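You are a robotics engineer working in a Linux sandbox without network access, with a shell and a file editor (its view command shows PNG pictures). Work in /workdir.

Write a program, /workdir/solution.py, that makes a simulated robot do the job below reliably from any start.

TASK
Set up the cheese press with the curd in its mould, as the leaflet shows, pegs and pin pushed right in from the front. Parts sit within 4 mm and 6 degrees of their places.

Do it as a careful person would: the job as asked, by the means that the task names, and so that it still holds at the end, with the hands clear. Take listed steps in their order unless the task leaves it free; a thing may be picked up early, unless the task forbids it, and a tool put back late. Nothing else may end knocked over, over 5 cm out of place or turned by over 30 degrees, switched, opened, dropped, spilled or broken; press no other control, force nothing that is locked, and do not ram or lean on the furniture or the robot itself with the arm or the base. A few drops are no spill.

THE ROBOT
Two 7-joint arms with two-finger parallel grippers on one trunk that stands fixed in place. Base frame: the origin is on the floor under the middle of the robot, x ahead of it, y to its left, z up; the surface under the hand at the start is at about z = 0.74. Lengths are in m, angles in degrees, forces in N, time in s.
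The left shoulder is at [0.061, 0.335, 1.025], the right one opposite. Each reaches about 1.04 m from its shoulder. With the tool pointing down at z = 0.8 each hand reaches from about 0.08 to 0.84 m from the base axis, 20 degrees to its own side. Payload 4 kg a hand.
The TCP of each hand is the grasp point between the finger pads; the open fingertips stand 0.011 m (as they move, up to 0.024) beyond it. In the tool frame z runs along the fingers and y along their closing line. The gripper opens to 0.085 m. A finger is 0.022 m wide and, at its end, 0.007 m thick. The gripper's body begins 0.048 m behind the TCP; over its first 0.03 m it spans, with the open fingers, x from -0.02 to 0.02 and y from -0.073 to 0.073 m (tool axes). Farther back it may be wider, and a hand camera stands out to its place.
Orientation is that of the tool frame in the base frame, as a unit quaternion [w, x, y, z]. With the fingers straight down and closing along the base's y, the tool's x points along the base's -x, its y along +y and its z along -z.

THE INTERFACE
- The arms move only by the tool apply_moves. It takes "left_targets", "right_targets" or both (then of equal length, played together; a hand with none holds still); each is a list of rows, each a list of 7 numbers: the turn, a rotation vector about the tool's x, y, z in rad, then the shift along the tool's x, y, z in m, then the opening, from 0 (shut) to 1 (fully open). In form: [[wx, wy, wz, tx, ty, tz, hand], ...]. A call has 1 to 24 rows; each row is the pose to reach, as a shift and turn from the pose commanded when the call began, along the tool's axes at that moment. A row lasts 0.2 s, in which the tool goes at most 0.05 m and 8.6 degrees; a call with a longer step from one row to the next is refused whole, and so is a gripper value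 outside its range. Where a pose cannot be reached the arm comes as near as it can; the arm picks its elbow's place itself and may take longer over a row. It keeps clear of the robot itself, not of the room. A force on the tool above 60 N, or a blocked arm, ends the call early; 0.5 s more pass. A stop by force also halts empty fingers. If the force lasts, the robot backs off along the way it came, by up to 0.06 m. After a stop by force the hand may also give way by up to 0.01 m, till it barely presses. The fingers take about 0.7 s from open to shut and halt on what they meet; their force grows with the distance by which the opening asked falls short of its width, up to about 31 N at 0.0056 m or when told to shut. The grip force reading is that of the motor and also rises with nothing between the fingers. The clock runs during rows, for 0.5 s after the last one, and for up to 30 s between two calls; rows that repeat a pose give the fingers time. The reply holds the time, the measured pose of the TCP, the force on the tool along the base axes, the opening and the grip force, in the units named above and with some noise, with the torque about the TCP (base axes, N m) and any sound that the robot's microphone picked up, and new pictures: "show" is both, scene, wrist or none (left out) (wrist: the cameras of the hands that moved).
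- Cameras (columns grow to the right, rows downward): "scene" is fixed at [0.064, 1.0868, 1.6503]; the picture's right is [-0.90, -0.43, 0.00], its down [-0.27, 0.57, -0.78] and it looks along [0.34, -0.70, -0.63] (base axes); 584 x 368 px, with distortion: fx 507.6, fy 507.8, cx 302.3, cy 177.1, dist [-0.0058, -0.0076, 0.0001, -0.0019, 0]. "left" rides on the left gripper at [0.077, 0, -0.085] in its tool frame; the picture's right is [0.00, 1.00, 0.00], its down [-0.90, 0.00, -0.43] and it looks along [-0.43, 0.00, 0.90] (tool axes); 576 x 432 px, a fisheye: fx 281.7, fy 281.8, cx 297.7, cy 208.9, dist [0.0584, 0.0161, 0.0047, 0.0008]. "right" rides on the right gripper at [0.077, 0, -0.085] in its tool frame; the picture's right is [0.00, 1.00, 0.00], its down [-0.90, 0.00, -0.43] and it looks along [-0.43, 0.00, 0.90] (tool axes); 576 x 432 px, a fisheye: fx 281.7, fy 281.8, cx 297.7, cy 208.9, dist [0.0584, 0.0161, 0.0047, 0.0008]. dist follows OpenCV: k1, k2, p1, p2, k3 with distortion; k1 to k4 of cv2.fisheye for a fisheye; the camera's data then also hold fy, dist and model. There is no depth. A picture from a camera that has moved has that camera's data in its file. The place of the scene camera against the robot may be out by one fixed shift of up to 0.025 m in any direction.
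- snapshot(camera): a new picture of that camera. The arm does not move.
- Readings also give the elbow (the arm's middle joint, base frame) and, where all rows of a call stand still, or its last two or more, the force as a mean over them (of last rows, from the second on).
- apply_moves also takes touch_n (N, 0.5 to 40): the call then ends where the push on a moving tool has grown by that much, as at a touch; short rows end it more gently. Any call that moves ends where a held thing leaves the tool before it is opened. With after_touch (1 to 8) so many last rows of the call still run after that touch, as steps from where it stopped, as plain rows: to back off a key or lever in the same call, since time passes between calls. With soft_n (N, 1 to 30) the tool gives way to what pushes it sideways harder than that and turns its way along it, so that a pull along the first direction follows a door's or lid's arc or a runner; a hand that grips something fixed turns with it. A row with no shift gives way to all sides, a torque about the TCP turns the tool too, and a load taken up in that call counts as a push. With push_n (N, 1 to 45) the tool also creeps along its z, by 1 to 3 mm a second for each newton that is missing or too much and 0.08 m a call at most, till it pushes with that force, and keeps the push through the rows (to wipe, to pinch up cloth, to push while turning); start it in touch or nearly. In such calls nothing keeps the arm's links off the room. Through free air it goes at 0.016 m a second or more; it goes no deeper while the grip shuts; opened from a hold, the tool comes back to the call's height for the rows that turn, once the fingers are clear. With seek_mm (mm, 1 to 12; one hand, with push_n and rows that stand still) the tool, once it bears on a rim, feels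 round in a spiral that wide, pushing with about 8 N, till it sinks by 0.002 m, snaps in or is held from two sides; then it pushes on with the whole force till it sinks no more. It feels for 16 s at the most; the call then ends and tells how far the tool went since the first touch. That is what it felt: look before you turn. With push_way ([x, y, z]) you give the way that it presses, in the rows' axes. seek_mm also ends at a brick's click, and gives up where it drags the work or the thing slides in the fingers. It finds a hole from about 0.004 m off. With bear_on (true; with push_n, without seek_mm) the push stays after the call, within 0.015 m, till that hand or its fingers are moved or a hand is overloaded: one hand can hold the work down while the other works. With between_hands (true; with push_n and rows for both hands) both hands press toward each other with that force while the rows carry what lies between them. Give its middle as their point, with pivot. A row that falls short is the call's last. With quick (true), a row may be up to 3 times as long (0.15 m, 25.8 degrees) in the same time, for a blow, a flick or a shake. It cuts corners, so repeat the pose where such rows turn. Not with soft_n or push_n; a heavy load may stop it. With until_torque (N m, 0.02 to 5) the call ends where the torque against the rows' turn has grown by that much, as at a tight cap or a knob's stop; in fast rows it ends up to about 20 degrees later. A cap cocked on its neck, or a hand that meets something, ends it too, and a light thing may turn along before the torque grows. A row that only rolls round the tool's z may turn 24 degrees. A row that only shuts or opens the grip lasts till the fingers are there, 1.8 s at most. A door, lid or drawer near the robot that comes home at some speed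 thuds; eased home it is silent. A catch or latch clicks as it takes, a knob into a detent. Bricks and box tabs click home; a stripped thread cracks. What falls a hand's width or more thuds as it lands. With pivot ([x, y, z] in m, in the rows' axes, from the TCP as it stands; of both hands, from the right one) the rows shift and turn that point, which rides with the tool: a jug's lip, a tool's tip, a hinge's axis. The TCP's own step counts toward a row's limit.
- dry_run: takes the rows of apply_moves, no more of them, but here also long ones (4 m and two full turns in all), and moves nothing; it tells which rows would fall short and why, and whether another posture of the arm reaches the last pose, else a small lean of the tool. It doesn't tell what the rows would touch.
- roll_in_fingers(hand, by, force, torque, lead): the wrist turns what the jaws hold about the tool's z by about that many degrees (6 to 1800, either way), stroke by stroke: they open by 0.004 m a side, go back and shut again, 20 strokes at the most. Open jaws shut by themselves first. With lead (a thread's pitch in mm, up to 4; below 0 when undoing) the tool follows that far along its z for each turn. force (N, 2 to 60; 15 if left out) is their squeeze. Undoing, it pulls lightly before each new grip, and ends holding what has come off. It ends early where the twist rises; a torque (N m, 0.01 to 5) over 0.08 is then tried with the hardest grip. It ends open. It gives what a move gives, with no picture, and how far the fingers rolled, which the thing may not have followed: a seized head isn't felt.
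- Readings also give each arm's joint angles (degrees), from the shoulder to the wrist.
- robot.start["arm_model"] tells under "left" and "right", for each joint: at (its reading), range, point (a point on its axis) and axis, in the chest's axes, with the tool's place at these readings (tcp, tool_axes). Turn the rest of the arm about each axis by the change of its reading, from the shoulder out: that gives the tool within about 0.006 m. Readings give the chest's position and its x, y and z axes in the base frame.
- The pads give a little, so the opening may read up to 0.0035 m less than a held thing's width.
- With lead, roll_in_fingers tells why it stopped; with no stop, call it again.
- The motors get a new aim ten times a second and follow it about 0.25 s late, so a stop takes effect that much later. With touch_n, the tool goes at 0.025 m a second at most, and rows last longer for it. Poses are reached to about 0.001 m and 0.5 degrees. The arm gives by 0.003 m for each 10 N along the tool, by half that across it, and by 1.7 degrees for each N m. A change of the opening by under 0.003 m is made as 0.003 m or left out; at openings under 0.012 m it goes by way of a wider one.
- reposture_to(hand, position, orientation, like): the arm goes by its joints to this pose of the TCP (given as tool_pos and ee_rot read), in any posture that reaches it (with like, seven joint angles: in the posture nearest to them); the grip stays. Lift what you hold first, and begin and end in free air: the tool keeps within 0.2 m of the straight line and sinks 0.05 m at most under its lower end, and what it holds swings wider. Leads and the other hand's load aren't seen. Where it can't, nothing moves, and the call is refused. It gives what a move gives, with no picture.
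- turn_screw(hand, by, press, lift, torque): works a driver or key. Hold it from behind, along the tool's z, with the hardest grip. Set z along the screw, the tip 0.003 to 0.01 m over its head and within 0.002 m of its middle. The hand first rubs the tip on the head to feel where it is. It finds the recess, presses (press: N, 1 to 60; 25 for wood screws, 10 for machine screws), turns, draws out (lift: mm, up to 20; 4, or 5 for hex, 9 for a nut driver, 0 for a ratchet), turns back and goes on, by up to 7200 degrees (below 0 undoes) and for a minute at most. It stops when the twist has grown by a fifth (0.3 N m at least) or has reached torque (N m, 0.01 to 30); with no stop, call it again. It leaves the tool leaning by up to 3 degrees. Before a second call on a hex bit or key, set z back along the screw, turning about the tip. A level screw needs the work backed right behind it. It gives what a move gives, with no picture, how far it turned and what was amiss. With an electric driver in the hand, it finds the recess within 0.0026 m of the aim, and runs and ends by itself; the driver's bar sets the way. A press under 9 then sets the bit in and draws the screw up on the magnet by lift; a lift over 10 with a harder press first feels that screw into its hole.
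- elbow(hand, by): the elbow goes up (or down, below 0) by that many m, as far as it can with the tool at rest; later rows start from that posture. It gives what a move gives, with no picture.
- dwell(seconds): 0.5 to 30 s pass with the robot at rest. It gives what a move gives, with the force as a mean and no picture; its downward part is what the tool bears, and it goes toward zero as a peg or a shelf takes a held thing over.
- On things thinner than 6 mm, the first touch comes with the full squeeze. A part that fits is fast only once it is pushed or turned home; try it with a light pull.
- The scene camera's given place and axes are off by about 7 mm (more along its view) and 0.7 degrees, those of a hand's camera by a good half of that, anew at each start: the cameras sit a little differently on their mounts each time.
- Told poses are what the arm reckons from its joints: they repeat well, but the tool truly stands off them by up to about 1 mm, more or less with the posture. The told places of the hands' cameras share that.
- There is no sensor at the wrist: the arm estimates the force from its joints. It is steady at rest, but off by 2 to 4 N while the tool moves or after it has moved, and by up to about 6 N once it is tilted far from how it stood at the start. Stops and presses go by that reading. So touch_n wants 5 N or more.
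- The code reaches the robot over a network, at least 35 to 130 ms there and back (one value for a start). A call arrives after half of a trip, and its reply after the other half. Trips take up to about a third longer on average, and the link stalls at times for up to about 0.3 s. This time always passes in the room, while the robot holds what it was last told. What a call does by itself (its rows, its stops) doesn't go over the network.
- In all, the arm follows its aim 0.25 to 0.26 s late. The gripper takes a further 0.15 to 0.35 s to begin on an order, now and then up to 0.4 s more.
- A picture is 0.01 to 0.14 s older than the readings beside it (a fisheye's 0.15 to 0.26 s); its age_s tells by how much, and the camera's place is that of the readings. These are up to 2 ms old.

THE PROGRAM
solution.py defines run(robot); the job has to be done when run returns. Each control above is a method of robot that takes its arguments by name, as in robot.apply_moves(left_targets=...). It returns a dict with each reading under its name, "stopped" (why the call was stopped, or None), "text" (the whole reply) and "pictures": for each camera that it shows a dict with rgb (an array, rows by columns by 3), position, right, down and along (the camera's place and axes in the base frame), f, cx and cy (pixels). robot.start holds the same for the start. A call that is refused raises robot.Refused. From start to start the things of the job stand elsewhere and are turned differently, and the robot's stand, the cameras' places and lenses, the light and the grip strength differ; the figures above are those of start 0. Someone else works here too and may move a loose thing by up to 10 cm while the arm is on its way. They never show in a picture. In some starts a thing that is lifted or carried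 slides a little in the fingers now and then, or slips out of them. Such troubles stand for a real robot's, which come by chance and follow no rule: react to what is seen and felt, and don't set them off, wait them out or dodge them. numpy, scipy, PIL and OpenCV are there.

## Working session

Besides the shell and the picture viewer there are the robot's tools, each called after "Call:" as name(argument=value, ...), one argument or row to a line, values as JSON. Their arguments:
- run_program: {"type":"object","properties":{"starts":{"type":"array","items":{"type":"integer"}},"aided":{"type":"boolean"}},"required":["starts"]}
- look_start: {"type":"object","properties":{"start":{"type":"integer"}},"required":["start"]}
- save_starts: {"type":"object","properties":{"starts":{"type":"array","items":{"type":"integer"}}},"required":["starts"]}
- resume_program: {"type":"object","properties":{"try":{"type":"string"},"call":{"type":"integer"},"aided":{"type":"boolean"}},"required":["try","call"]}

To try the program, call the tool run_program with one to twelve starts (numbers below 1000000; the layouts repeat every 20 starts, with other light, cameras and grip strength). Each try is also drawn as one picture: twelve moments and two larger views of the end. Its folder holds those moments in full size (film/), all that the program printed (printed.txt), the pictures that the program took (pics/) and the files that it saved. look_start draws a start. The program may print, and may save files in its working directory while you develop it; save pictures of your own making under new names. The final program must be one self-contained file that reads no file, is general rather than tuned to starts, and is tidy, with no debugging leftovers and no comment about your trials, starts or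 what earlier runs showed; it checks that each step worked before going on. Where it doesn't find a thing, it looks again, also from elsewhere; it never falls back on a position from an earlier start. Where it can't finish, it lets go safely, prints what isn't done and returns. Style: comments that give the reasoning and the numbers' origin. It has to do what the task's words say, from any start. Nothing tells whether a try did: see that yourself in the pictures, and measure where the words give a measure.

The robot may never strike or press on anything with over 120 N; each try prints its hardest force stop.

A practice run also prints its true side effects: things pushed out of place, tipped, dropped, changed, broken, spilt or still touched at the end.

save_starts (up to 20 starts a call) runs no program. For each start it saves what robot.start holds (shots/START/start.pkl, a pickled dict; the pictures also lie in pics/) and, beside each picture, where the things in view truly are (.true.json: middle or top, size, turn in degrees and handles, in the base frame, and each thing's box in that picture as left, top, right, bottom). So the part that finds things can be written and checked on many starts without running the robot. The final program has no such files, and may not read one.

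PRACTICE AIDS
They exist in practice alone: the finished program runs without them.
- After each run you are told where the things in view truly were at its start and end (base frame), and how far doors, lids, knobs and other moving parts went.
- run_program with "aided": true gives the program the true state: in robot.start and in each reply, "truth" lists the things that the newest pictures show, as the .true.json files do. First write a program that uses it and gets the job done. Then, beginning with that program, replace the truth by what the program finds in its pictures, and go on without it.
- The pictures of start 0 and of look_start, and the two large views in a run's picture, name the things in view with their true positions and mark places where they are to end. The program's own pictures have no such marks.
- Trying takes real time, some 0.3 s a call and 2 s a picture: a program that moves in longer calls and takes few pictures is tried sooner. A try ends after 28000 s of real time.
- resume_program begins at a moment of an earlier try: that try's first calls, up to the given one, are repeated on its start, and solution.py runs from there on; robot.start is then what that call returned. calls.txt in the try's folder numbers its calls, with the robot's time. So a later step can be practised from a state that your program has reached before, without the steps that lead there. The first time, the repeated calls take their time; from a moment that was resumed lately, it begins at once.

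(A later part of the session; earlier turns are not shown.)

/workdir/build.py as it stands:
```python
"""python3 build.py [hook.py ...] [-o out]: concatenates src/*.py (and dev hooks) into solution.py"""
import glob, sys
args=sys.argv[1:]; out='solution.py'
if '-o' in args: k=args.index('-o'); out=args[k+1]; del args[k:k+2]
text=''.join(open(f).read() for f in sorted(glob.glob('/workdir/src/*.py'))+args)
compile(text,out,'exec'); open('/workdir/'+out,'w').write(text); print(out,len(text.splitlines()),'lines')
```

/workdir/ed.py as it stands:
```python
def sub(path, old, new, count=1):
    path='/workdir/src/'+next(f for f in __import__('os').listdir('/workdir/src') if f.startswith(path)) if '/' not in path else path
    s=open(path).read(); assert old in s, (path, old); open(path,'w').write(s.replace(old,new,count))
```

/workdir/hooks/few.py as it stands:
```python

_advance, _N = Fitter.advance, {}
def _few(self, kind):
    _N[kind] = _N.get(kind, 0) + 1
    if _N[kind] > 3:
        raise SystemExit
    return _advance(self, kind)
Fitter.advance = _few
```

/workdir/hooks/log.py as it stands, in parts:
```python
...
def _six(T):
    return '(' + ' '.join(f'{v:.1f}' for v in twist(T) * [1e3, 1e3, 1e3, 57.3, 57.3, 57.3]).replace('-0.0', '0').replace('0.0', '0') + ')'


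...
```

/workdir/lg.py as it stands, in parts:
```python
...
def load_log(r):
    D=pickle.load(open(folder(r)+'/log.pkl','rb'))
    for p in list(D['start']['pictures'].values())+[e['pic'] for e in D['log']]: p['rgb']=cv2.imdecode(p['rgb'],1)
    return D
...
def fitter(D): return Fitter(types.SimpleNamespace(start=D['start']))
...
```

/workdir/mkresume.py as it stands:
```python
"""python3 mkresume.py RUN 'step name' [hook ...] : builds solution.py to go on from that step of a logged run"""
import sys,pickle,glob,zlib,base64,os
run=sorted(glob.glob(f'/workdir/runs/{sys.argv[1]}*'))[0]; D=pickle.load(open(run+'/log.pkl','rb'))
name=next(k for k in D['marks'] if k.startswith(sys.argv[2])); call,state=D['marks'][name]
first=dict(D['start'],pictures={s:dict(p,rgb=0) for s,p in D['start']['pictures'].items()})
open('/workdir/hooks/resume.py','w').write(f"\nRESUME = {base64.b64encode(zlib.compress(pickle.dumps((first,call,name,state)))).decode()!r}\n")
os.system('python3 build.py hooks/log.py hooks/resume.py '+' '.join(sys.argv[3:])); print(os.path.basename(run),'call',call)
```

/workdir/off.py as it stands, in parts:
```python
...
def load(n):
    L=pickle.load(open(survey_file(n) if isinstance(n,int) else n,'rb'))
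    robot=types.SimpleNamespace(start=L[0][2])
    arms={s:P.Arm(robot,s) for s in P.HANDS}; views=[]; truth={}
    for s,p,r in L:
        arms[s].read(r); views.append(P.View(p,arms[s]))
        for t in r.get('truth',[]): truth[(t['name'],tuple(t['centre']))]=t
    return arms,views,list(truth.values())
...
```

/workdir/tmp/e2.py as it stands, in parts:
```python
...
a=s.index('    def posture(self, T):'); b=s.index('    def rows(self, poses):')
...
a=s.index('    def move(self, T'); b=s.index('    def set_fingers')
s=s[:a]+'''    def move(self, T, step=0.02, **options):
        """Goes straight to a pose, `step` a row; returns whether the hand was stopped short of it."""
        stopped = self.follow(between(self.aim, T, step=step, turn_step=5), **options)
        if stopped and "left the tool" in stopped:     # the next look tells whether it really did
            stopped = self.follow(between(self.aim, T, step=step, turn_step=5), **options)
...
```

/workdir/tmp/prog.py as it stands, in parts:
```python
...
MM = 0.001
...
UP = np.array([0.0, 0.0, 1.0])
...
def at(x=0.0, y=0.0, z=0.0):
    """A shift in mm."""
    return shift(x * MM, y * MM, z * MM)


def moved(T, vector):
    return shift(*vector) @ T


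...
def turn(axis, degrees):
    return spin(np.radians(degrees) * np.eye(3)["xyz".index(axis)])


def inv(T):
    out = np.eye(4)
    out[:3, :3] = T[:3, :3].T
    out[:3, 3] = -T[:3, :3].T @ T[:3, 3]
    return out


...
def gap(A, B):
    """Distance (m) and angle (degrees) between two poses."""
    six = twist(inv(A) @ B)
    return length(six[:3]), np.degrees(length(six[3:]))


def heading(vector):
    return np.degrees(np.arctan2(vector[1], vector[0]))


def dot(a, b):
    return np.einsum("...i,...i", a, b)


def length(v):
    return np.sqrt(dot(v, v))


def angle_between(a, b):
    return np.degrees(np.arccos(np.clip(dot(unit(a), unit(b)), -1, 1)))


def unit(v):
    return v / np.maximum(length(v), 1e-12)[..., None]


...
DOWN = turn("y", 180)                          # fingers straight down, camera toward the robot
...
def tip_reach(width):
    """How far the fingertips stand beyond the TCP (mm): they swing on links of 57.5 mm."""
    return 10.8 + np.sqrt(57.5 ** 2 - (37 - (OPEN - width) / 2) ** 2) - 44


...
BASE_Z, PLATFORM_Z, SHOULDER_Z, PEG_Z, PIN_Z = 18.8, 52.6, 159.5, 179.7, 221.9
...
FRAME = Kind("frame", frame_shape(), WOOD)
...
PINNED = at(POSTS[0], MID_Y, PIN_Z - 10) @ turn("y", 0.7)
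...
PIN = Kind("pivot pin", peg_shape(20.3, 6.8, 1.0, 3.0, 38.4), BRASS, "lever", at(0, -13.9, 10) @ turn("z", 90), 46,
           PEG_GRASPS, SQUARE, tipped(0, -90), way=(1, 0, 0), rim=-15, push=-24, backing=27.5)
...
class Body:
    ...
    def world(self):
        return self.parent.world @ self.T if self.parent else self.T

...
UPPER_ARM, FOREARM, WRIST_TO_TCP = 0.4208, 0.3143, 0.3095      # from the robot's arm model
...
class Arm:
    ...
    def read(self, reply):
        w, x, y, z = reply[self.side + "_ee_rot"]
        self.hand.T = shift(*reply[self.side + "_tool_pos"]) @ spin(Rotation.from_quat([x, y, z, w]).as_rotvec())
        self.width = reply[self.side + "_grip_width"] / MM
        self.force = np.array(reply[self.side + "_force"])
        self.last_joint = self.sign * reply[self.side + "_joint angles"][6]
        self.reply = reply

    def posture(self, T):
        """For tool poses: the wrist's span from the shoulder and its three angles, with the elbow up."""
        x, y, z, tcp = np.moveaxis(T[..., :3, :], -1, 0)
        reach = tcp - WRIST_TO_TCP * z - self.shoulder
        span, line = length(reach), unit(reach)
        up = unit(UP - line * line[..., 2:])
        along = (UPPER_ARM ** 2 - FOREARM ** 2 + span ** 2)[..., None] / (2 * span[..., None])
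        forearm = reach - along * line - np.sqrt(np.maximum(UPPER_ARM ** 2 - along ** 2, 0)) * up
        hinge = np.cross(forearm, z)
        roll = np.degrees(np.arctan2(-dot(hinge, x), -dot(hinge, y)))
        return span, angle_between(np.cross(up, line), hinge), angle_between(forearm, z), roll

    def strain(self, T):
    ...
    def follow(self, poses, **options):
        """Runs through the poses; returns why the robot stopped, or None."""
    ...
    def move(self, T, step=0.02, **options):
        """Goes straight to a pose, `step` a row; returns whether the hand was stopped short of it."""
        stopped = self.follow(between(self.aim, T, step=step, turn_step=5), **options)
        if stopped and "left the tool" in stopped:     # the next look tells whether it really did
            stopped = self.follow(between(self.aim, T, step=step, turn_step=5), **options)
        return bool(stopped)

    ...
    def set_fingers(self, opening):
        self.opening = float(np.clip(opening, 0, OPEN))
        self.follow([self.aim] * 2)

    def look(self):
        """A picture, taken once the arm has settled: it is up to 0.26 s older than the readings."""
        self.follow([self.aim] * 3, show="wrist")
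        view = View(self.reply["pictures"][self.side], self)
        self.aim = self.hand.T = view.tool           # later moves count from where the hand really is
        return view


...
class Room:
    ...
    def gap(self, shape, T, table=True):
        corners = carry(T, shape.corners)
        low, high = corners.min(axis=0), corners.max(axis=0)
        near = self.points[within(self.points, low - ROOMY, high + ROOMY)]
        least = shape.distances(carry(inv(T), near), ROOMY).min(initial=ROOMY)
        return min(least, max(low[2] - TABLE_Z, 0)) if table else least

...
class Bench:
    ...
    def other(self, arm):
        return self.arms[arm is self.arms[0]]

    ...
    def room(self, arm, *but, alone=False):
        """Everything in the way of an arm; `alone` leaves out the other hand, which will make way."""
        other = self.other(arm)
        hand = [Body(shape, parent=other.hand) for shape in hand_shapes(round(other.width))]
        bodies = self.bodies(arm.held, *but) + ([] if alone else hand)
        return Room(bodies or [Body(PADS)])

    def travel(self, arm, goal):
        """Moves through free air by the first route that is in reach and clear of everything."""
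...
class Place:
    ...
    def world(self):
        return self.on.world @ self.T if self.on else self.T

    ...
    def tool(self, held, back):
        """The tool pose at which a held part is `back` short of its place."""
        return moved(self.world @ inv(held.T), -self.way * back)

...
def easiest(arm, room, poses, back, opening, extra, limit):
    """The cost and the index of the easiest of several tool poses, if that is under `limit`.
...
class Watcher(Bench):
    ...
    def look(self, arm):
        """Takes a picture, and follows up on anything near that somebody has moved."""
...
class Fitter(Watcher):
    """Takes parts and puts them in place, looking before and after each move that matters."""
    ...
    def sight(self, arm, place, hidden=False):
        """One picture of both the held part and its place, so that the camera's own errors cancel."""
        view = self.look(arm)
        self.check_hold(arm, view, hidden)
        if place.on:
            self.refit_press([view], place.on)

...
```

Call:
resume_program(
  try="037_start1",
  call=354,
)

```text
start 1: the program ran to its end; ended at 744 s after 68 calls; force stops 0; side effects: none; picture: runs/038_start1/film.png
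truly, at the start (base frame, m): cheese press frame middle [0.536, 0.017, 0.858], turned -89.0 degrees; whey cup middle [0.631, 0.275, 0.755], turned -14.0 degrees; drip pan middle [0.502, 0.503, 0.748], turned -127.0 degrees; cheese mould middle [0.669, 0.383, 0.765], turned -143.0 degrees; mould liner middle [0.398, 0.309, 0.769], turned -48.0 degrees; curd round middle [0.72, 0.147, 0.757], turned 126.0 degrees; mould follower middle [0.604, -0.247, 0.757], turned -95.0 degrees; guide bar middle [0.445, -0.276, 0.748], turned 92.0 degrees; locking peg middle [0.519, -0.213, 0.747], turned -103.0 degrees; locking peg middle [0.523, -0.31, 0.747], turned -102.0 degrees; plunger middle [0.665, -0.349, 0.781], turned -56.0 degrees; press lever middle [0.335, -0.252, 0.772], turned -93.0 degrees; pivot pin middle [0.543, -0.347, 0.747], turned -89.0 degrees; large press weight middle [0.554, -0.409, 0.748], turned 25.0 degrees; small press weight middle [0.699, -0.216, 0.747], turned -124.0 degrees; curd saucer middle [0.52, 0.255, 0.744], turned -90.0 degrees
truly, at the end (base frame, m): cheese press frame middle [0.536, 0.017, 0.858], turned -89.0 degrees; whey cup middle [0.475, 0.07, 0.775], turned -88.0 degrees; drip pan middle [0.554, 0.073, 0.802], turned -89.0 degrees; cheese mould middle [0.569, 0.074, 0.823], turned -98.0 degrees; mould liner middle [0.569, 0.074, 0.831], turned -47.0 degrees; mould follower middle [0.569, 0.074, 0.857], turned -124.0 degrees; guide bar middle [0.568, 0.072, 0.908], turned 91.0 degrees; locking peg middle [0.559, -0.003, 0.919], turned -89.0 degrees; locking peg middle [0.557, 0.147, 0.92], turned -89.0 degrees; plunger middle [0.568, 0.072, 0.91], turned 121.0 degrees; press lever middle [0.567, 0.006, 0.982], turned -89.0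 degrees; pivot pin middle [0.527, 0.146, 0.955], turned -88.0 degrees; large press weight middle [0.554, -0.409, 0.748], turned 25.0 degrees; small press weight middle [0.699, -0.216, 0.747], turned -124.0 degrees; curd saucer middle [0.52, 0.255, 0.744], turned -90.0 degrees

[lever c354 L0] l0 in:1.3 seen(0.1 0.4 -0.1 -0.1 0.3 -0.1)0.71/0.62 
[pivot pin c379 L7] l4 L9hold(0.1 0 0.1 0.1 0 0)0.45 on (0.2 0.4 0 0.1 0.1 0) 
42>42.3 [ 1.3 -0.  -0.5] 
41>41.2 [ 1.2 -0.1 -0.7] 
40>39.9 [ 1.5 -0.4 -0.7] 
39>39.1 [ 1.8 -0.4 -0.6] 
38>37.9 [ 1.7 -0.4 -0.7] 
37>37.3 [ 1.4 -1.  -0.9] 
36>36.4 [ 1.3 -0.8 -1. ] 
35>35.1 [ 1.1 -1.5 -0.6] 
34>35.1 [ 0.9 -3.5  0. ] 
33>34.5 [ 2.  -4.1  1. ] 
32>34.5 [ 1.9 -6.2  1.7] 
33>32.9 [ 1.9 -8.1  2. ] 
34>34.0 [ 2.1 -7.9  1.5] 
35>34.3 [ 2.1 -7.4  1.5] 
36>34.3 [ 2.4 -4.6  0.9] 
37>34.6 [ 2.1 -1.8 -0.4] 
38>35.3 [ 1.8 -1.5 -0.4] 
36>34.5 [ 2.6 -4.   0.3] 
34>34.2 [ 2.3 -7.8  1.2] 
32>32.7 [ 2.3 -8.2  1.2] seen(-37.6 0 -5.5 0 -0.2 0.6)0.62/0.35 Trying again: no hand can span the pivot pin.
Trying again: no hand can span the pivot pin.

[end call 422 784s]
```

```bash
cd /workdir && export OMP_NUM_THREADS=1 OPENBLAS_NUM_THREADS=1 PYTHONPATH=$PYTHONPATH:/workdir && python3 lg.py 038; python3 lg.py 038 11 12 13 14 -s 5 -c 255,95,340,260 -r; cp tmp/a.png tmp/b.png; python3 lg.py 038 11 12 13 14 -s 5 -c 255,95,340,260; python3 -c "
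import cv2,numpy as np
cv2.imwrite('tmp/b.png',np.vstack([cv2.imread('tmp/b.png'),cv2.imread('tmp/a.png')]))"; grep -n "creep" runs/038_start1/trace.txt | cut -c1-150 | head -16
```

```text
lever: 0l@361:hover 1l@364:take 2l@368:take 3l@371:sight 4l@373:sight 5l@376:sight 6l@379:confirm 
pivot pin: 7l@384:hover 8l@387:take 9l@391:take 10l@395:sight 11l@397:sight 12l@409:_creep 13l@419:_creep 14l@422:confirm 
37:396 t=716 l _afollow<move<_creep<put 1 [9.  0.1 6.5]  pos [478.9 144.1 983.9] F [-0.5, -0.4, -1.7] w 14.0 g 19.2  
39:398 t=718 l _afollow<step<_creep<put 2 [2.4 0.1 3. ]  pos [482.  143.8 983.7] F [0.0, -1.3, -0.5] w 14.0 g 19.6  
40:399 t=720 l _afollow<step<_creep<put 2 [0.7 0.  0.7]  pos [483.1 143.9 983.4] F [-0.1, -1.2, -0.7] w 14.0 g 18.7  
41:400 t=720 l _afollow<step<_creep<put 2 [0.7 0.  0.7]  pos [484.4 144.1 983.2] F [-0.4, -1.5, -0.8] w 14.0 g 19.3  
42:401 t=721 l _afollow<step<_creep<put 2 [0.7 0.  0.7]  pos [485.2 144.2 983. ] F [-0.4, -1.8, -0.7] w 14.0 g 19.1  
43:402 t=722 l _afollow<step<_creep<put 2 [0.7 0.  0.7]  pos [486.4 144.3 982.8] F [-0.4, -1.7, -0.8] w 14.0 g 19.2  
44:403 t=723 l _afollow<step<_creep<put 2 [0.7 0.  0.7]  pos [487.  143.8 983.2] F [-1.0, -1.4, -1.0] w 14.0 g 19.7  
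45:404 t=724 l _afollow<step<_creep<put 2 [0.7 0.  0.7]  pos [487.9 143.9 983. ] F [-0.8, -1.3, -1.0] w 14.0 g 19.3  
46:405 t=725 l _afollow<step<_creep<put 2 [0.7 0.  0.7]  pos [489.2 144.  983.1] F [-1.5, -1.1, -0.6] w 14.0 g 19.8  
47:406 t=726 l _afollow<step<_creep<put 2 [0.7 0.  0.7]  pos [489.2 144.  983.1] F [-3.5, -1.0, 0.0] w 14.0 g 19.5  
48:407 t=727 l _afollow<step<_creep<put 2 [-0.9 -0.9  1.8]  pos [489.4 144.2 982.1] F [-4.1, -2.1, 1.0] w 14.0 g 19.5  
49:408 t=728 l _afollow<step<_creep<put 2 [0.7 0.  0.7]  pos [489.4 144.2 982.1] F [-6.2, -2.0, 1.7] w 14.0 g 19.5  
50:409 t=729 l _afollow<look<_look<_creep 3 [0. 0. 0.] {'show': 'wrist'} pos [489.4 144.2 982.1] F [-6.2, -2.0, 1.6] w 14.0 g 19.8  
51:410 t=730 l _afollow<step<_creep<put 2 [ 0.6 -0.6  1.5]  pos [491.  144.5 982.1] F [-8.1, -2.1, 2.0] w 14.0 g 19.6  
52:411 t=731 l _afollow<step<_creep<put 2 [-0.7 -0.  -0.7]  pos [489.9 144.4 981.7] F [-7.9, -2.3, 1.5] w 14.0 g 19.7  
53:412 t=732 l _afollow<step<_creep<put 2 [-0.7 -0.  -0.7]  pos [489.6 144.4 981.6] F [-7.4, -2.3, 1.5] w 14.0 g 19.3  
```

View /workdir/tmp/b.png

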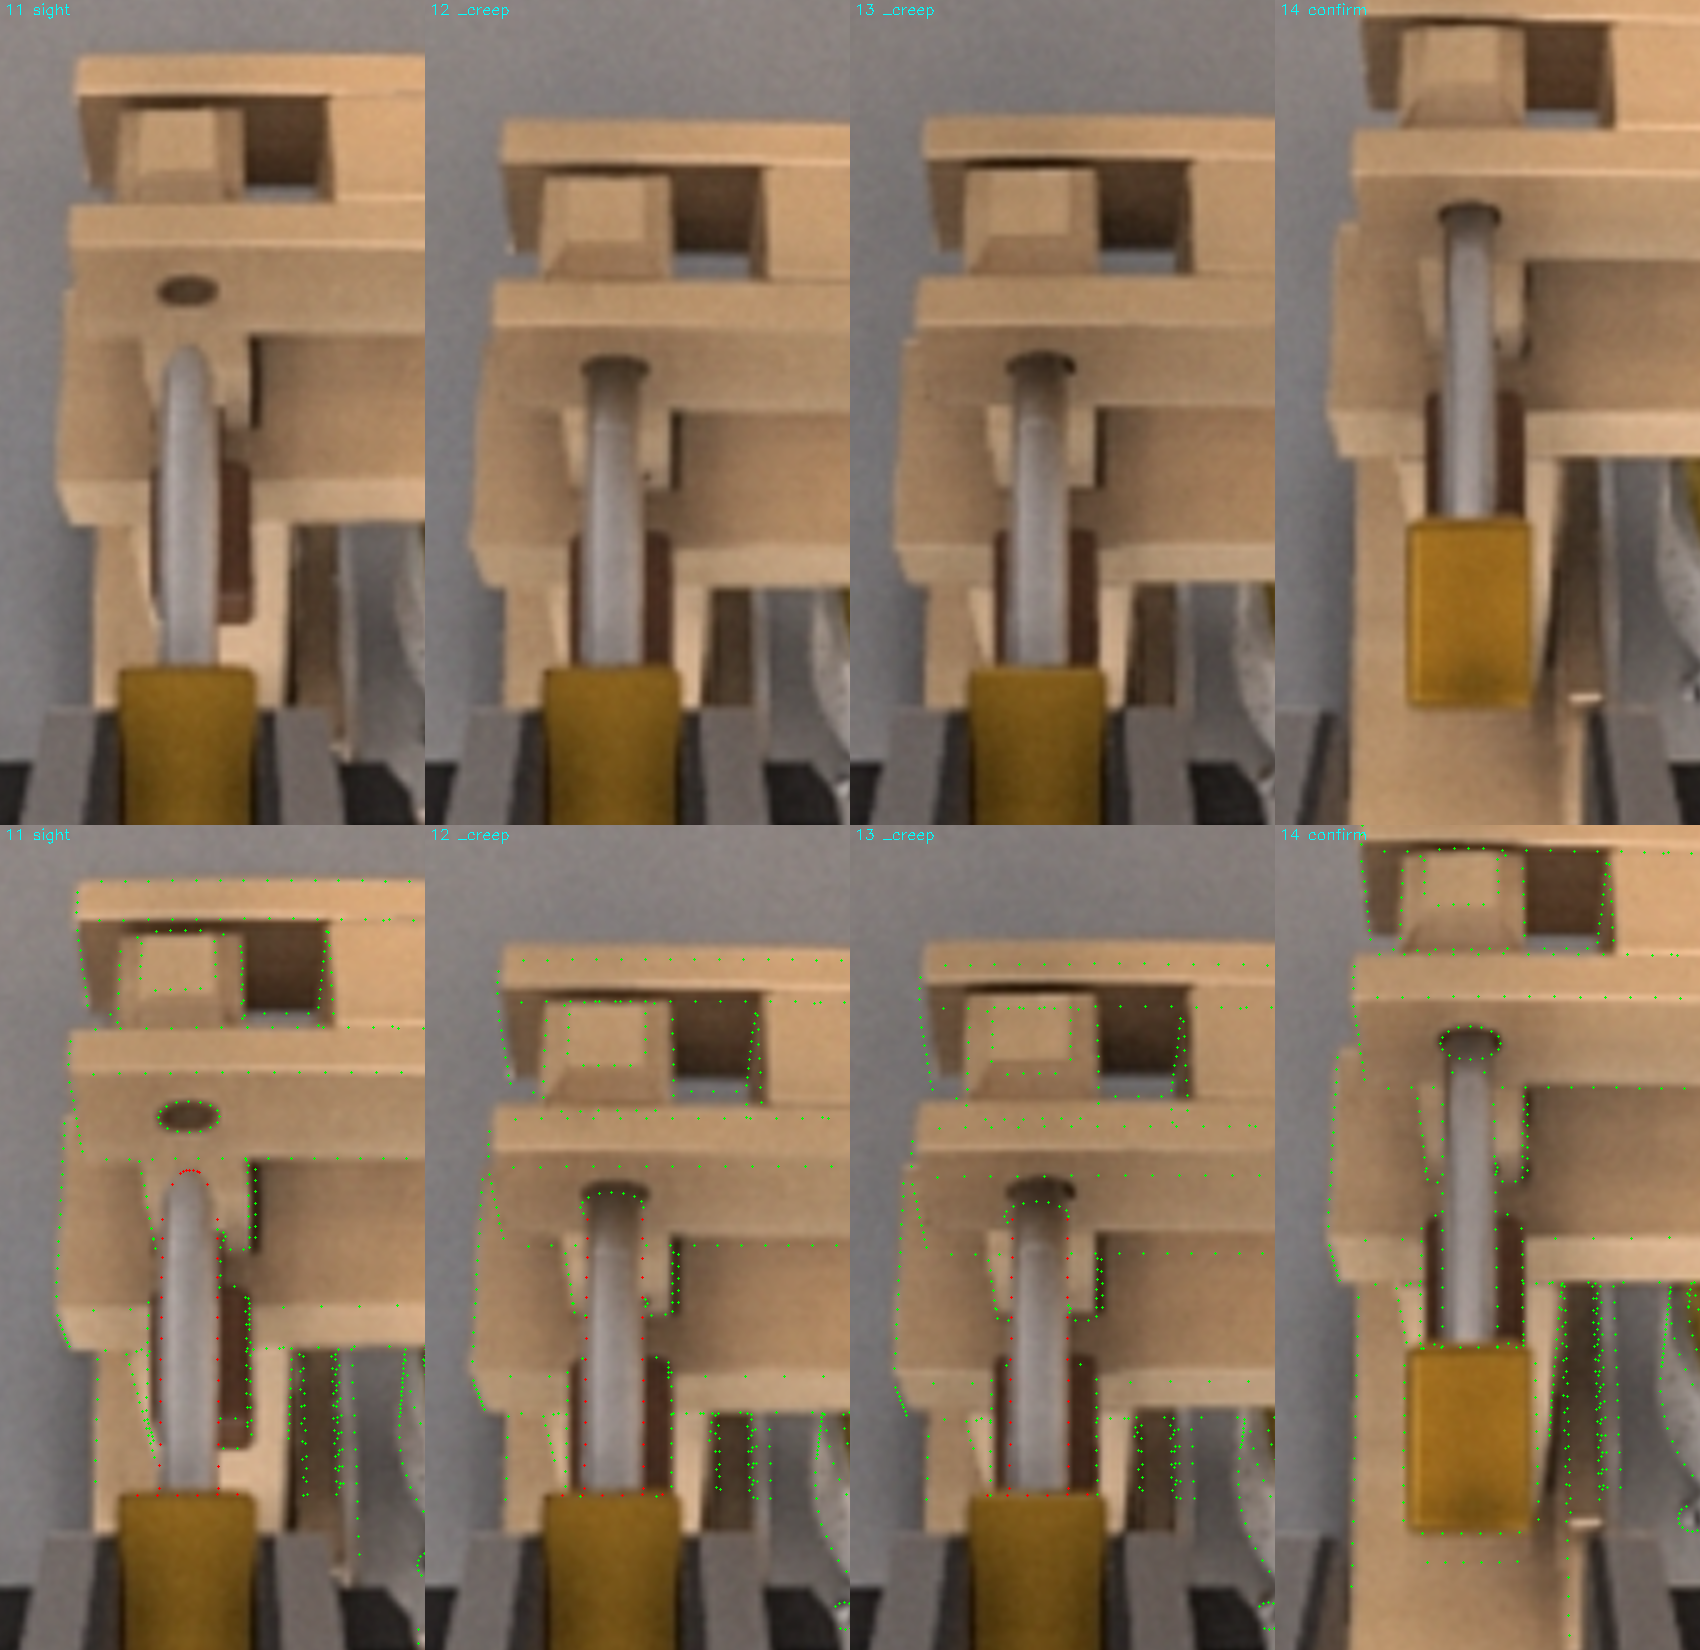

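```bash
cd /workdir && export OMP_NUM_THREADS=1 OPENBLAS_NUM_THREADS=1 PYTHONPATH=$PYTHONPATH:/workdir && cat > hooks/creep.py <<'E'

_ins0 = Fitter.insert
def _creep(self, arm, place, nudge):
    body = arm.held
    if not (place.on and body.kind.backing):
        return _ins0(self, arm, place, nudge)
    B, frame = self.other(arm), self.things[FRAME]
    B.set_fingers(0)
    poses = np.array([frame.world @ at(x, y, BASE_Z + 2) @ turn("z", yaw) @ DOWN @ at(z=-tip_reach(0)) for x in (70,) for y in (-65,) for yaw in range(0, 360, 30)])
    c, k = easiest(B, self.room(B), poses, UP * 0.05, 0, 0, np.inf)
    print('hold', c, k)
    self.travel(B, moved(poses[k], UP * 0.02))
    B.move(poses[k], 0.004, touch_n=7)
    r = B.follow([B.aim] * 10, push_n=40, bear_on=True)
    print(r, B.force, (B.hand.T - poses[k])[:3, 3] * 1e3, B.reply['text'][:300])
    for _ in range(3):
        arm.move(place.tool(body, place.travel))
        self.sight(arm, place)
        print('on', _six(inv(place.on.kind.seat) @ place.on.T) if place.on.parent else '', end=' ')
        if gap(arm.aim, place.tool(body, place.travel))[0] < 0.5 * MM:
            break
    def step(short):
        arm.follow([place.tool(body, short * MM)] * 2)
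        R = place.on.world[:3, :3]
        f = R.T @ arm.force
        print(f"\n{short:.0f}>{(place.tool(body, 0) - arm.hand.T)[:3, 3] @ place.way * 1e3:.1f}", f, arm.reply[B.side + '_force'], [l for l in arm.reply['text'].splitlines() if 'heard' in l] or '', end='')
        return -f[1]
    short = body.kind.travel - 4
    f0 = f = step(short)
    while f - f0 < 24 and short > -8:
        short -= 2
        if body.kind is PIN and short == 34:
            step(35); place.on.T = PINNED; step(35); arm.look()
        f = step(short)
        if short in (24, 10): arm.look()
    arm.look()
    arm.move(place.tool(body, 0)); print(arm.force)
    arm.set_fingers(23)
    B.move(moved(B.aim, UP * 0.05), 0.005); print(B.force, (B.hand.T - B.aim)[:3, 3] * 1e3); B.aim = B.hand.T
    return True
Fitter.insert = _creep
E
python3 mkresume.py 038 pivot hooks/few.py hooks/creep.py
```

```text
solution.py 1918 lines
038_start1 call 379
```

Call:
resume_program(
  try="038_start1",
  call=379,
)

```text
start 1: the program ran to its end; ended at 857 s after 111 calls; force stops 0; side effects: none; picture: runs/039_start1/film.png
truly, at the start (base frame, m): cheese press frame middle [0.536, 0.017, 0.858], turned -89.0 degrees; whey cup middle [0.631, 0.275, 0.755], turned -14.0 degrees; drip pan middle [0.502, 0.503, 0.748], turned -127.0 degrees; cheese mould middle [0.669, 0.383, 0.765], turned -143.0 degrees; mould liner middle [0.398, 0.309, 0.769], turned -48.0 degrees; curd round middle [0.72, 0.147, 0.757], turned 126.0 degrees; mould follower middle [0.604, -0.247, 0.757], turned -95.0 degrees; guide bar middle [0.445, -0.276, 0.748], turned 92.0 degrees; locking peg middle [0.519, -0.213, 0.747], turned -103.0 degrees; locking peg middle [0.523, -0.31, 0.747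], turned -102.0 degrees; plunger middle [0.665, -0.349, 0.781], turned -56.0 degrees; press lever middle [0.335, -0.252, 0.772], turned -93.0 degrees; pivot pin middle [0.543, -0.347, 0.747], turned -89.0 degrees; large press weight middle [0.554, -0.409, 0.748], turned 25.0 degrees; small press weight middle [0.699, -0.216, 0.747], turned -124.0 degrees; curd saucer middle [0.52, 0.255, 0.744], turned -90.0 degrees
truly, at the end (base frame, m): cheese press frame middle [0.538, 0.017, 0.858], turned -90.0 degrees; whey cup middle [0.478, 0.072, 0.775], turned -88.0 degrees; drip pan middle [0.557, 0.073, 0.802], turned -90.0 degrees; cheese mould middle [0.572, 0.074, 0.823], turned -98.0 degrees; mould liner middle [0.572, 0.075, 0.831], turned -48.0 degrees; mould follower middle [0.573, 0.075, 0.857], turned -125.0 degrees; guide bar middle [0.571, 0.072, 0.908], turned 90.0 degrees; locking peg middle [0.561, -0.003, 0.919], turned -90.0 degrees; locking peg middle [0.561, 0.147, 0.92], turned -90.0 degrees; plunger middle [0.572, 0.073, 0.91], turned 120.0 degrees; press lever middle [0.572, 0.007, 0.981], turned -90.0 degrees; pivot pin middle [0.566, 0.147, 0.963], turned -90.0 degrees; large press weight middle [0.573, -0.124, 0.977], turned -5.0 degrees; small press weight middle [0.572, -0.124, 0.992], turned -123.0 degrees

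[pivot pin c379 L0] l4 L2hold(0.1 0 0.1 0 -0.2 0)0.43 hold 2.273759314517714 7
None [-8.8 -8.4 40.9] [ 0.   0.3 -1.4] time_s: 725.8
left_tool_pos: [0.4654, 0.1431, 0.9845]
left_ee_rot: [-0.022, 0.925, -0.001, 0.38]
left_force: [-0.5, -1.0, 0.3]
left_mean force: [-0.51, -0.99, 0.3]
left_torque: [0.39, 0.19, 0.23]
left_grip_width: 0.014
left_grasp_force: 19.4
left_joint angles: [54.0, 9.0, 8.8, 129.7, 75.7, 31.7, -10
on (0.2 0.4 0.4 0 0 0) 
42>42.0 [1.7 0.1 0.5] [-8.7, -8.7, 40.6] 
40>40.0 [ 1.8 -0.8 -0. ] [-8.7, -8.7, 40.6] 
38>37.7 [ 2.1 -0.4 -0.3] [-8.7, -8.7, 40.6] 
36>35.8 [ 1.6 -0.4 -0. ] [-8.6, -8.7, 40.5] 
35>34.9 [ 1.8 -2.1  0.4] [-8.5, -8.7, 40.6] 
35>34.7 [ 1.8 -2.   1.6] [-8.5, -8.6, 40.4] 
34>34.5 [ 0.9 -5.3  1.2] [-8.4, -8.6, 40.4] 
32>34.4 [ 1.1 -9.   2. ] [-8.2, -8.5, 40.2] 
30>34.4 [  0.2 -12.6   1.8] [-8.0, -8.5, 40.1] 
28>33.8 [  0.  -14.3   1. ] [-8.0, -8.5, 39.9] 
26>31.6 [  0.4 -14.6   1.2] [-7.9, -8.4, 39.9] 
24>29.6 [ -1.  -14.6   1.1] [-7.8, -8.4, 39.9] 
22>22.7 [ -0.4 -14.5   0.1] [-7.8, -8.3, 39.9] 
20>20.7 [ -0.8 -14.8  -0.5] [-7.8, -8.3, 40.0] 
18>18.8 [ -0.8 -14.4  -0.3] [-7.8, -8.2, 39.9] 
16>17.4 [ -0.9 -15.8   0.5] [-7.7, -8.1, 39.8] 
14>14.9 [ -0.6 -14.7   0.8] [-7.7, -8.1, 39.8] 
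12>12.9 [ -0.9 -14.8   0.8] [-7.7, -8.1, 39.8] 
10>10.7 [ -0.8 -14.9   0.7] [-7.8, -8.2, 39.9] 
8>9.1 [ -1.  -15.6  -0.2] [-7.6, -8.1, 39.7] 
6>7.3 [ -0.7 -15.6  -0.2] [-7.5, -7.9, 39.8] 
4>5.2 [ -0.9 -16.4   0.9] [-7.5, -7.9, 39.7] 
2>2.8 [ -0.6 -15.2   0.1] [-7.5, -7.9, 39.7] 
0>0.8 [ -0.1 -15.2   0.3] [-7.4, -7.8, 39.7] 
-2>-0.8 [ -0.7 -15.8   1. ] [-7.4, -7.8, 39.7] 
-4>-1.3 [ -1.2 -18.6   2. ] [-7.1, -7.6, 39.5] 
-6>-3.2 [ -1.5 -19.1   2.4] [-5.8, -6.7, 39.9] 
-8>-5.7 [ -1.3 -18.2   2.7] [-4.8, -4.4, 39.3] [-7.4  0.1  0.6]
[-0.3 -0.7 -0.8] [0. 0. 0.]
seen(-1.0 -0.1 0.6 0 0 0)0.72/0.83 
[large weight c440 L10] r0 in:1.9 seen(-0.3 -0.4 -0.1 0.1 0.2 0)0.78/0.48 
[small weight c466 L17] r0 in:1.0 seen(0 -0.1 0.4 0 -0.3 0)0.64/0.78 
[end call 490 236s]
```

View /workdir/runs/039_start1/film.png

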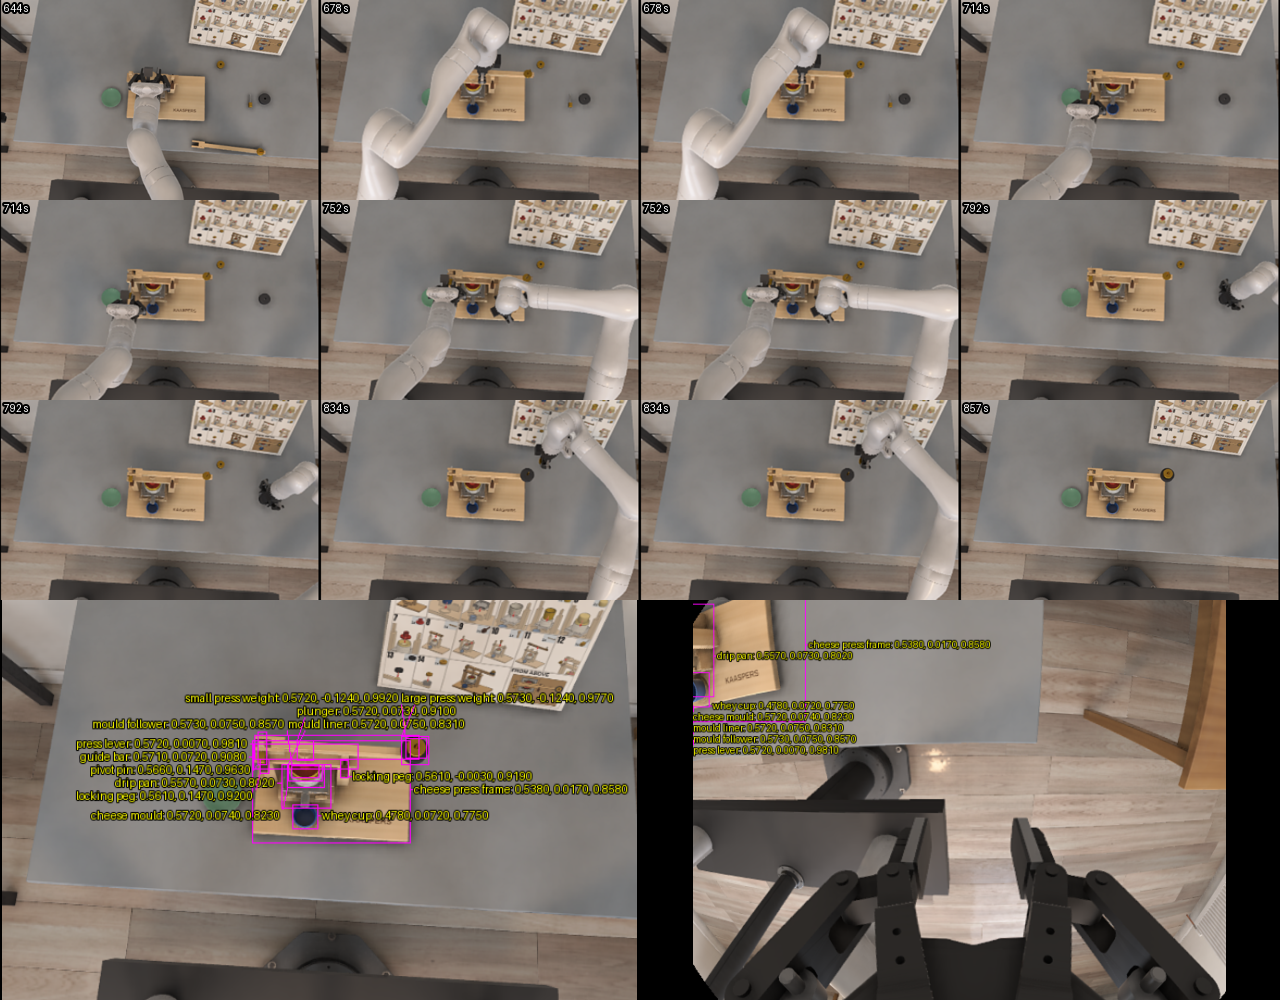

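```bash
cd /workdir && export OMP_NUM_THREADS=1 OPENBLAS_NUM_THREADS=1 PYTHONPATH=$PYTHONPATH:/workdir
python3 lg.py 039 | tail -3; awk '$1>=440' runs/039_start1/trace.txt | cut -c1-190 | grep -v '<look<_look' | sed 's/_afollow<//' | grep -v travel | head -30; ls shots/1 shots/1/pics start0/pics
```

```text
pivot pin: 0l@384:hover 1l@387:take 2l@391:take 3l@395:sight 4l@402:sight 5l@409:_creep 6l@416:_creep 7l@424:_creep 8l@434:_creep 9l@440:confirm 
large weight: 10r@447:hover 11r@450:take 12r@454:take 13r@457:sight 14r@459:sight 15r@463:sight 16r@466:confirm 
small weight: 17r@470:hover 18r@473:take 19r@477:take 20r@480:sight 21r@482:sight 22r@485:sight 23r@488:confirm 
443 t=777 r set_fingers<take<_dtake 2 [0. 0. 0.]  pos [471.7 -55.  812.7] F [0.0, -1.1, -0.9] w 63.7 g 0.1  
448 t=785 r move<take<_dtake 1 [ 0.3 -0.8  0.1]  pos [ 553.2 -408.7  808.5] F [0.3, 0.2, 0.4] w 63.7 g 0.0  
449 t=788 r move<take<_dtake 12 [ 0.  0. 45.] {'touch_n': 7.0} pos [ 553.6 -408.6  763.1] F [-2.0, -2.4, 0.4] w 63.7 g 0.0  
451 t=790 r move<take<_dtake 1 [-0.2  0.5 -0.3]  pos [ 552.7 -409.   764.5] F [-0.1, -3.2, 0.4] w 63.7 g 0.0  
452 t=792 r set_fingers<grip<take 2 [0. 0. 0.]  pos [ 552.8 -408.7  763.9] F [-0.3, -3.2, 0.0] w 47.6 g 24.3  
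453 t=794 r move<withdraw<take 8 [  0.    0.  -45.1]  pos [ 552.6 -408.9  809. ] F [-0.2, -2.0, -4.6] w 47.6 g 24.3  
458 t=802 r move<insert<_dinsert 1 [ 0.9 -0.1 12.5]  pos [ 571.3 -125.  1042.2] F [0.8, -1.8, -2.2] w 47.6 g 24.6  
460 t=804 r move<insert<_dinsert 1 [-0.8 -0.6  0.3]  pos [ 572.5 -123.8 1041.9] F [0.4, 0.1, -1.9] w 47.6 g 25.4  
461 t=809 r move<insert<_dinsert 22 [ 0.3 -0.  43.1] {'touch_n': 7.0} pos [ 572.4 -123.3  998.8] F [-0.9, -1.5, -0.5] w 47.6 g 24.6  
462 t=810 r move<insert<_dinsert 2 [ 0.  -0.   3.9] {'touch_n': 7.0} pos [ 572.4 -122.9  995.5] F [-0.4, -1.6, -0.9] w 47.6 g 24.3  
464 t=813 r set_fingers<put<advance 2 [0. 0. 0.]  pos [ 572.4 -122.8  995.7] F [-0.3, -1.6, 1.1] w 57.5 g 0.1  
465 t=816 r move<withdraw<put 10 [ -0.3   0.1 -59. ]  pos [ 571.7 -124.2 1054.8] F [-0.3, -0.7, -3.9] w 57.5 g 0.1  
467 t=818 r set_fingers<take<_dtake 2 [0. 0. 0.]  pos [ 572.1 -124.5 1054.1] F [-0.4, -0.7, -3.9] w 49.2 g 0.1  
471 t=824 r move<take<_dtake 1 [-0.5 -1.9 -0.2]  pos [ 698.6 -215.9  810.5] F [-1.1, -1.2, -2.1] w 49.7 g 0.0  
472 t=827 r move<take<_dtake 12 [ 0.  0. 45.] {'touch_n': 7.0} pos [ 698.6 -215.3  765.3] F [0.7, -1.5, -0.4] w 49.2 g 0.1  
474 t=829 r move<take<_dtake 1 [-0.   0.1  0.1]  pos [ 698.6 -215.2  764.9] F [0.6, -1.4, -0.1] w 49.7 g 0.1  
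475 t=831 r set_fingers<grip<take 2 [0. 0. 0.]  pos [ 698.4 -215.4  765.5] F [0.5, -1.4, 0.7] w 34.0 g 24.9  
476 t=833 r move<withdraw<take 8 [ -0.   0. -45.]  pos [ 698.5 -215.3  810.2] F [-1.3, 0.0, -2.2] w 34.0 g 24.6  
481 t=840 r move<insert<_dinsert 1 [-0.6  1.6 12.6]  pos [ 571.9 -124.1 1041.4] F [2.7, -2.4, -1.2] w 34.0 g 24.6  
483 t=842 r move<insert<_dinsert 1 [0.9 0.2 0.8]  pos [ 570.6 -125.1 1040.8] F [1.6, -1.6, -2.0] w 34.0 g 24.4  
484 t=846 r move<insert<_dinsert 16 [-0.2  0.  31. ] {'touch_n': 7.0} pos [ 571.7 -124.2 1010.2] F [-1.0, -0.7, 0.5] w 34.0 g 25.0  
486 t=849 r set_fingers<put<advance 2 [0. 0. 0.]  pos [ 571.7 -124.1 1010.6] F [-0.9, -0.7, 1.6] w 43.2 g 0.1  
487 t=851 r move<withdraw<put 8 [  0.2  -0.  -43.3]  pos [ 571.3 -125.5 1053.7] F [-0.4, 0.4, -1.7] w 43.2 g 0.1  
shots/1:
pics
start.pkl

shots/1/pics:
000_left.json
000_left.png
000_left.true.json
000_right.json
000_right.png
000_right.true.json
000_scene.json
000_scene.png
000_scene.true.json

start0/pics:
000_left.json
000_left.png
000_right.json
000_right.png
000_scene.json
000_scene.png
```

```bash
cd /workdir && export OMP_NUM_THREADS=1 OPENBLAS_NUM_THREADS=1 PYTHONPATH=$PYTHONPATH:/workdir && cp -r src tmp/src_ctx6a && cat > tmp/e.py <<'E'
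from ed import sub
sub('e','''    def posture(self, T):
        """For tool poses: the wrist's span from the shoulder and its three angles, with the elbow up."""
        x, y, z, tcp = np.moveaxis(T[..., :3, :], -1, 0)
        reach = tcp - WRIST_TO_TCP * z - self.shoulder
        span, line = length(reach), unit(reach)
        up = unit(UP - line * line[..., 2:])
        along = (UPPER_ARM ** 2 - FOREARM ** 2 + span ** 2)[..., None] / (2 * span[..., None])
        forearm = reach - along * line - np.sqrt(np.maximum(UPPER_ARM ** 2 - along ** 2, 0)) * up
        hinge = np.cross(forearm, z)
        roll = np.degrees(np.arctan2(-dot(hinge, x), -dot(hinge, y)))
        return span, angle_between(np.cross(up, line), hinge), angle_between(forearm, z), roll
''','''    def joints(self, T):
        """For tool poses: where the elbow and the wrist are, with the elbow up."""
        wrist = T[..., :3, 3] - WRIST_TO_TCP * T[..., :3, 2]
        span, line = length(wrist - self.shoulder)[..., None], unit(wrist - self.shoulder)
        along = (UPPER_ARM ** 2 - FOREARM ** 2 + span ** 2) / (2 * span)
        rise = np.sqrt(np.maximum(UPPER_ARM ** 2 - along ** 2, 0)) * unit(UP - line * line[..., 2:])
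        return self.shoulder + along * line + rise, wrist

    def bones(self, T):
        """For tool poses: points along the arm's middle, from the shoulder to the palm."""
        elbow, wrist = self.joints(T)
        ends = 0 * elbow + self.shoulder, elbow, wrist, T[..., :3, 3] - 0.1 * T[..., :3, 2]
        return np.concatenate([np.linspace(a, b, 8, axis=-2) for a, b in zip(ends, ends[1:])], axis=-2)

    def posture(self, T):
        """For tool poses: the wrist's span from the shoulder, and its three angles."""
        x, y, z, _ = np.moveaxis(T[..., :3, :], -1, 0)
        elbow, wrist = self.joints(T)
        reach, hinge = wrist - self.shoulder, np.cross(wrist - elbow, z)
        roll = np.degrees(np.arctan2(-dot(hinge, x), -dot(hinge, y)))
        return length(reach), angle_between(np.cross(UP, reach), hinge), angle_between(wrist - elbow, z), roll
''')
E
python3 tmp/e.py; python3 - <<'E'
from lg import *
for r in ('037','039'):
    D=load_log(r); f=fitter(D); out=[]
    for i,e in enumerate(D['log']):
        a=f.arms[e['side']=='right']; a.read(e['reply']); el,_=a.joints(a.hand.T); out.append(round(length(el-e['reply'][a.side+'_elbow'])*1e3))
    print(out)
for n in range(20):
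    bs=dict(pickle.load(open(f'tmp/world{n}.pkl','rb'))[1]); T=bs['frame']; print(n,T[:2,3].round(2),round(heading(T[:3,0])),end=' | ')
E
```

```text
[80, 77, 80, 62, 65, 68, 67, 65, 68, 63, 24, 29, 29, 24, 79, 73, 78, 64, 65, 67, 65, 43, 45, 46, 43, 86, 88, 88, 88, 217, 216, 220, 73, 74, 76, 100, 105, 141, 105, 20, 19, 21, 12, 11, 11, 13, 128, 39, 24, 23, 28, 12, 13, 13, 13, 17, 18, 19, 19, 21, 21, 19, 19, 20, 20, 19, 21, 21, 17, 72, 27, 95, 179]
[12, 13, 15, 6, 8, 10, 10, 13, 16, 8, 305, 308, 304, 174, 180, 199, 176, 173, 176, 168, 176, 182, 193, 176]
0 [0.47 0.02] -89 | 1 [0.54 0.02] -89 | 2 [ 0.55 -0.07] -91 | 3 [0.59 0.1 ] -92 | 4 [ 0.49 -0.09] -87 | 5 [0.5  0.06] -90 | 6 [0.48 0.1 ] -91 | 7 [0.44 0.04] -87 | 8 [0.43 0.01] -94 | 9 [0.51 0.07] 1 | 10 [0.6  0.17] 172 | 11 [0.51 0.11] -94 | 12 [0.45 0.01] -90 | 13 [ 0.52 -0.05] 175 | 14 [ 0.54 -0.01] -91 | 15 [0.44 0.01] -89 | 16 [0.61 0.06] 12 | 17 [0.44 0.01] -82 | 18 [ 0.43 -0.  ] -88 | 19 [0.51 0.1 ] -90 | 
```

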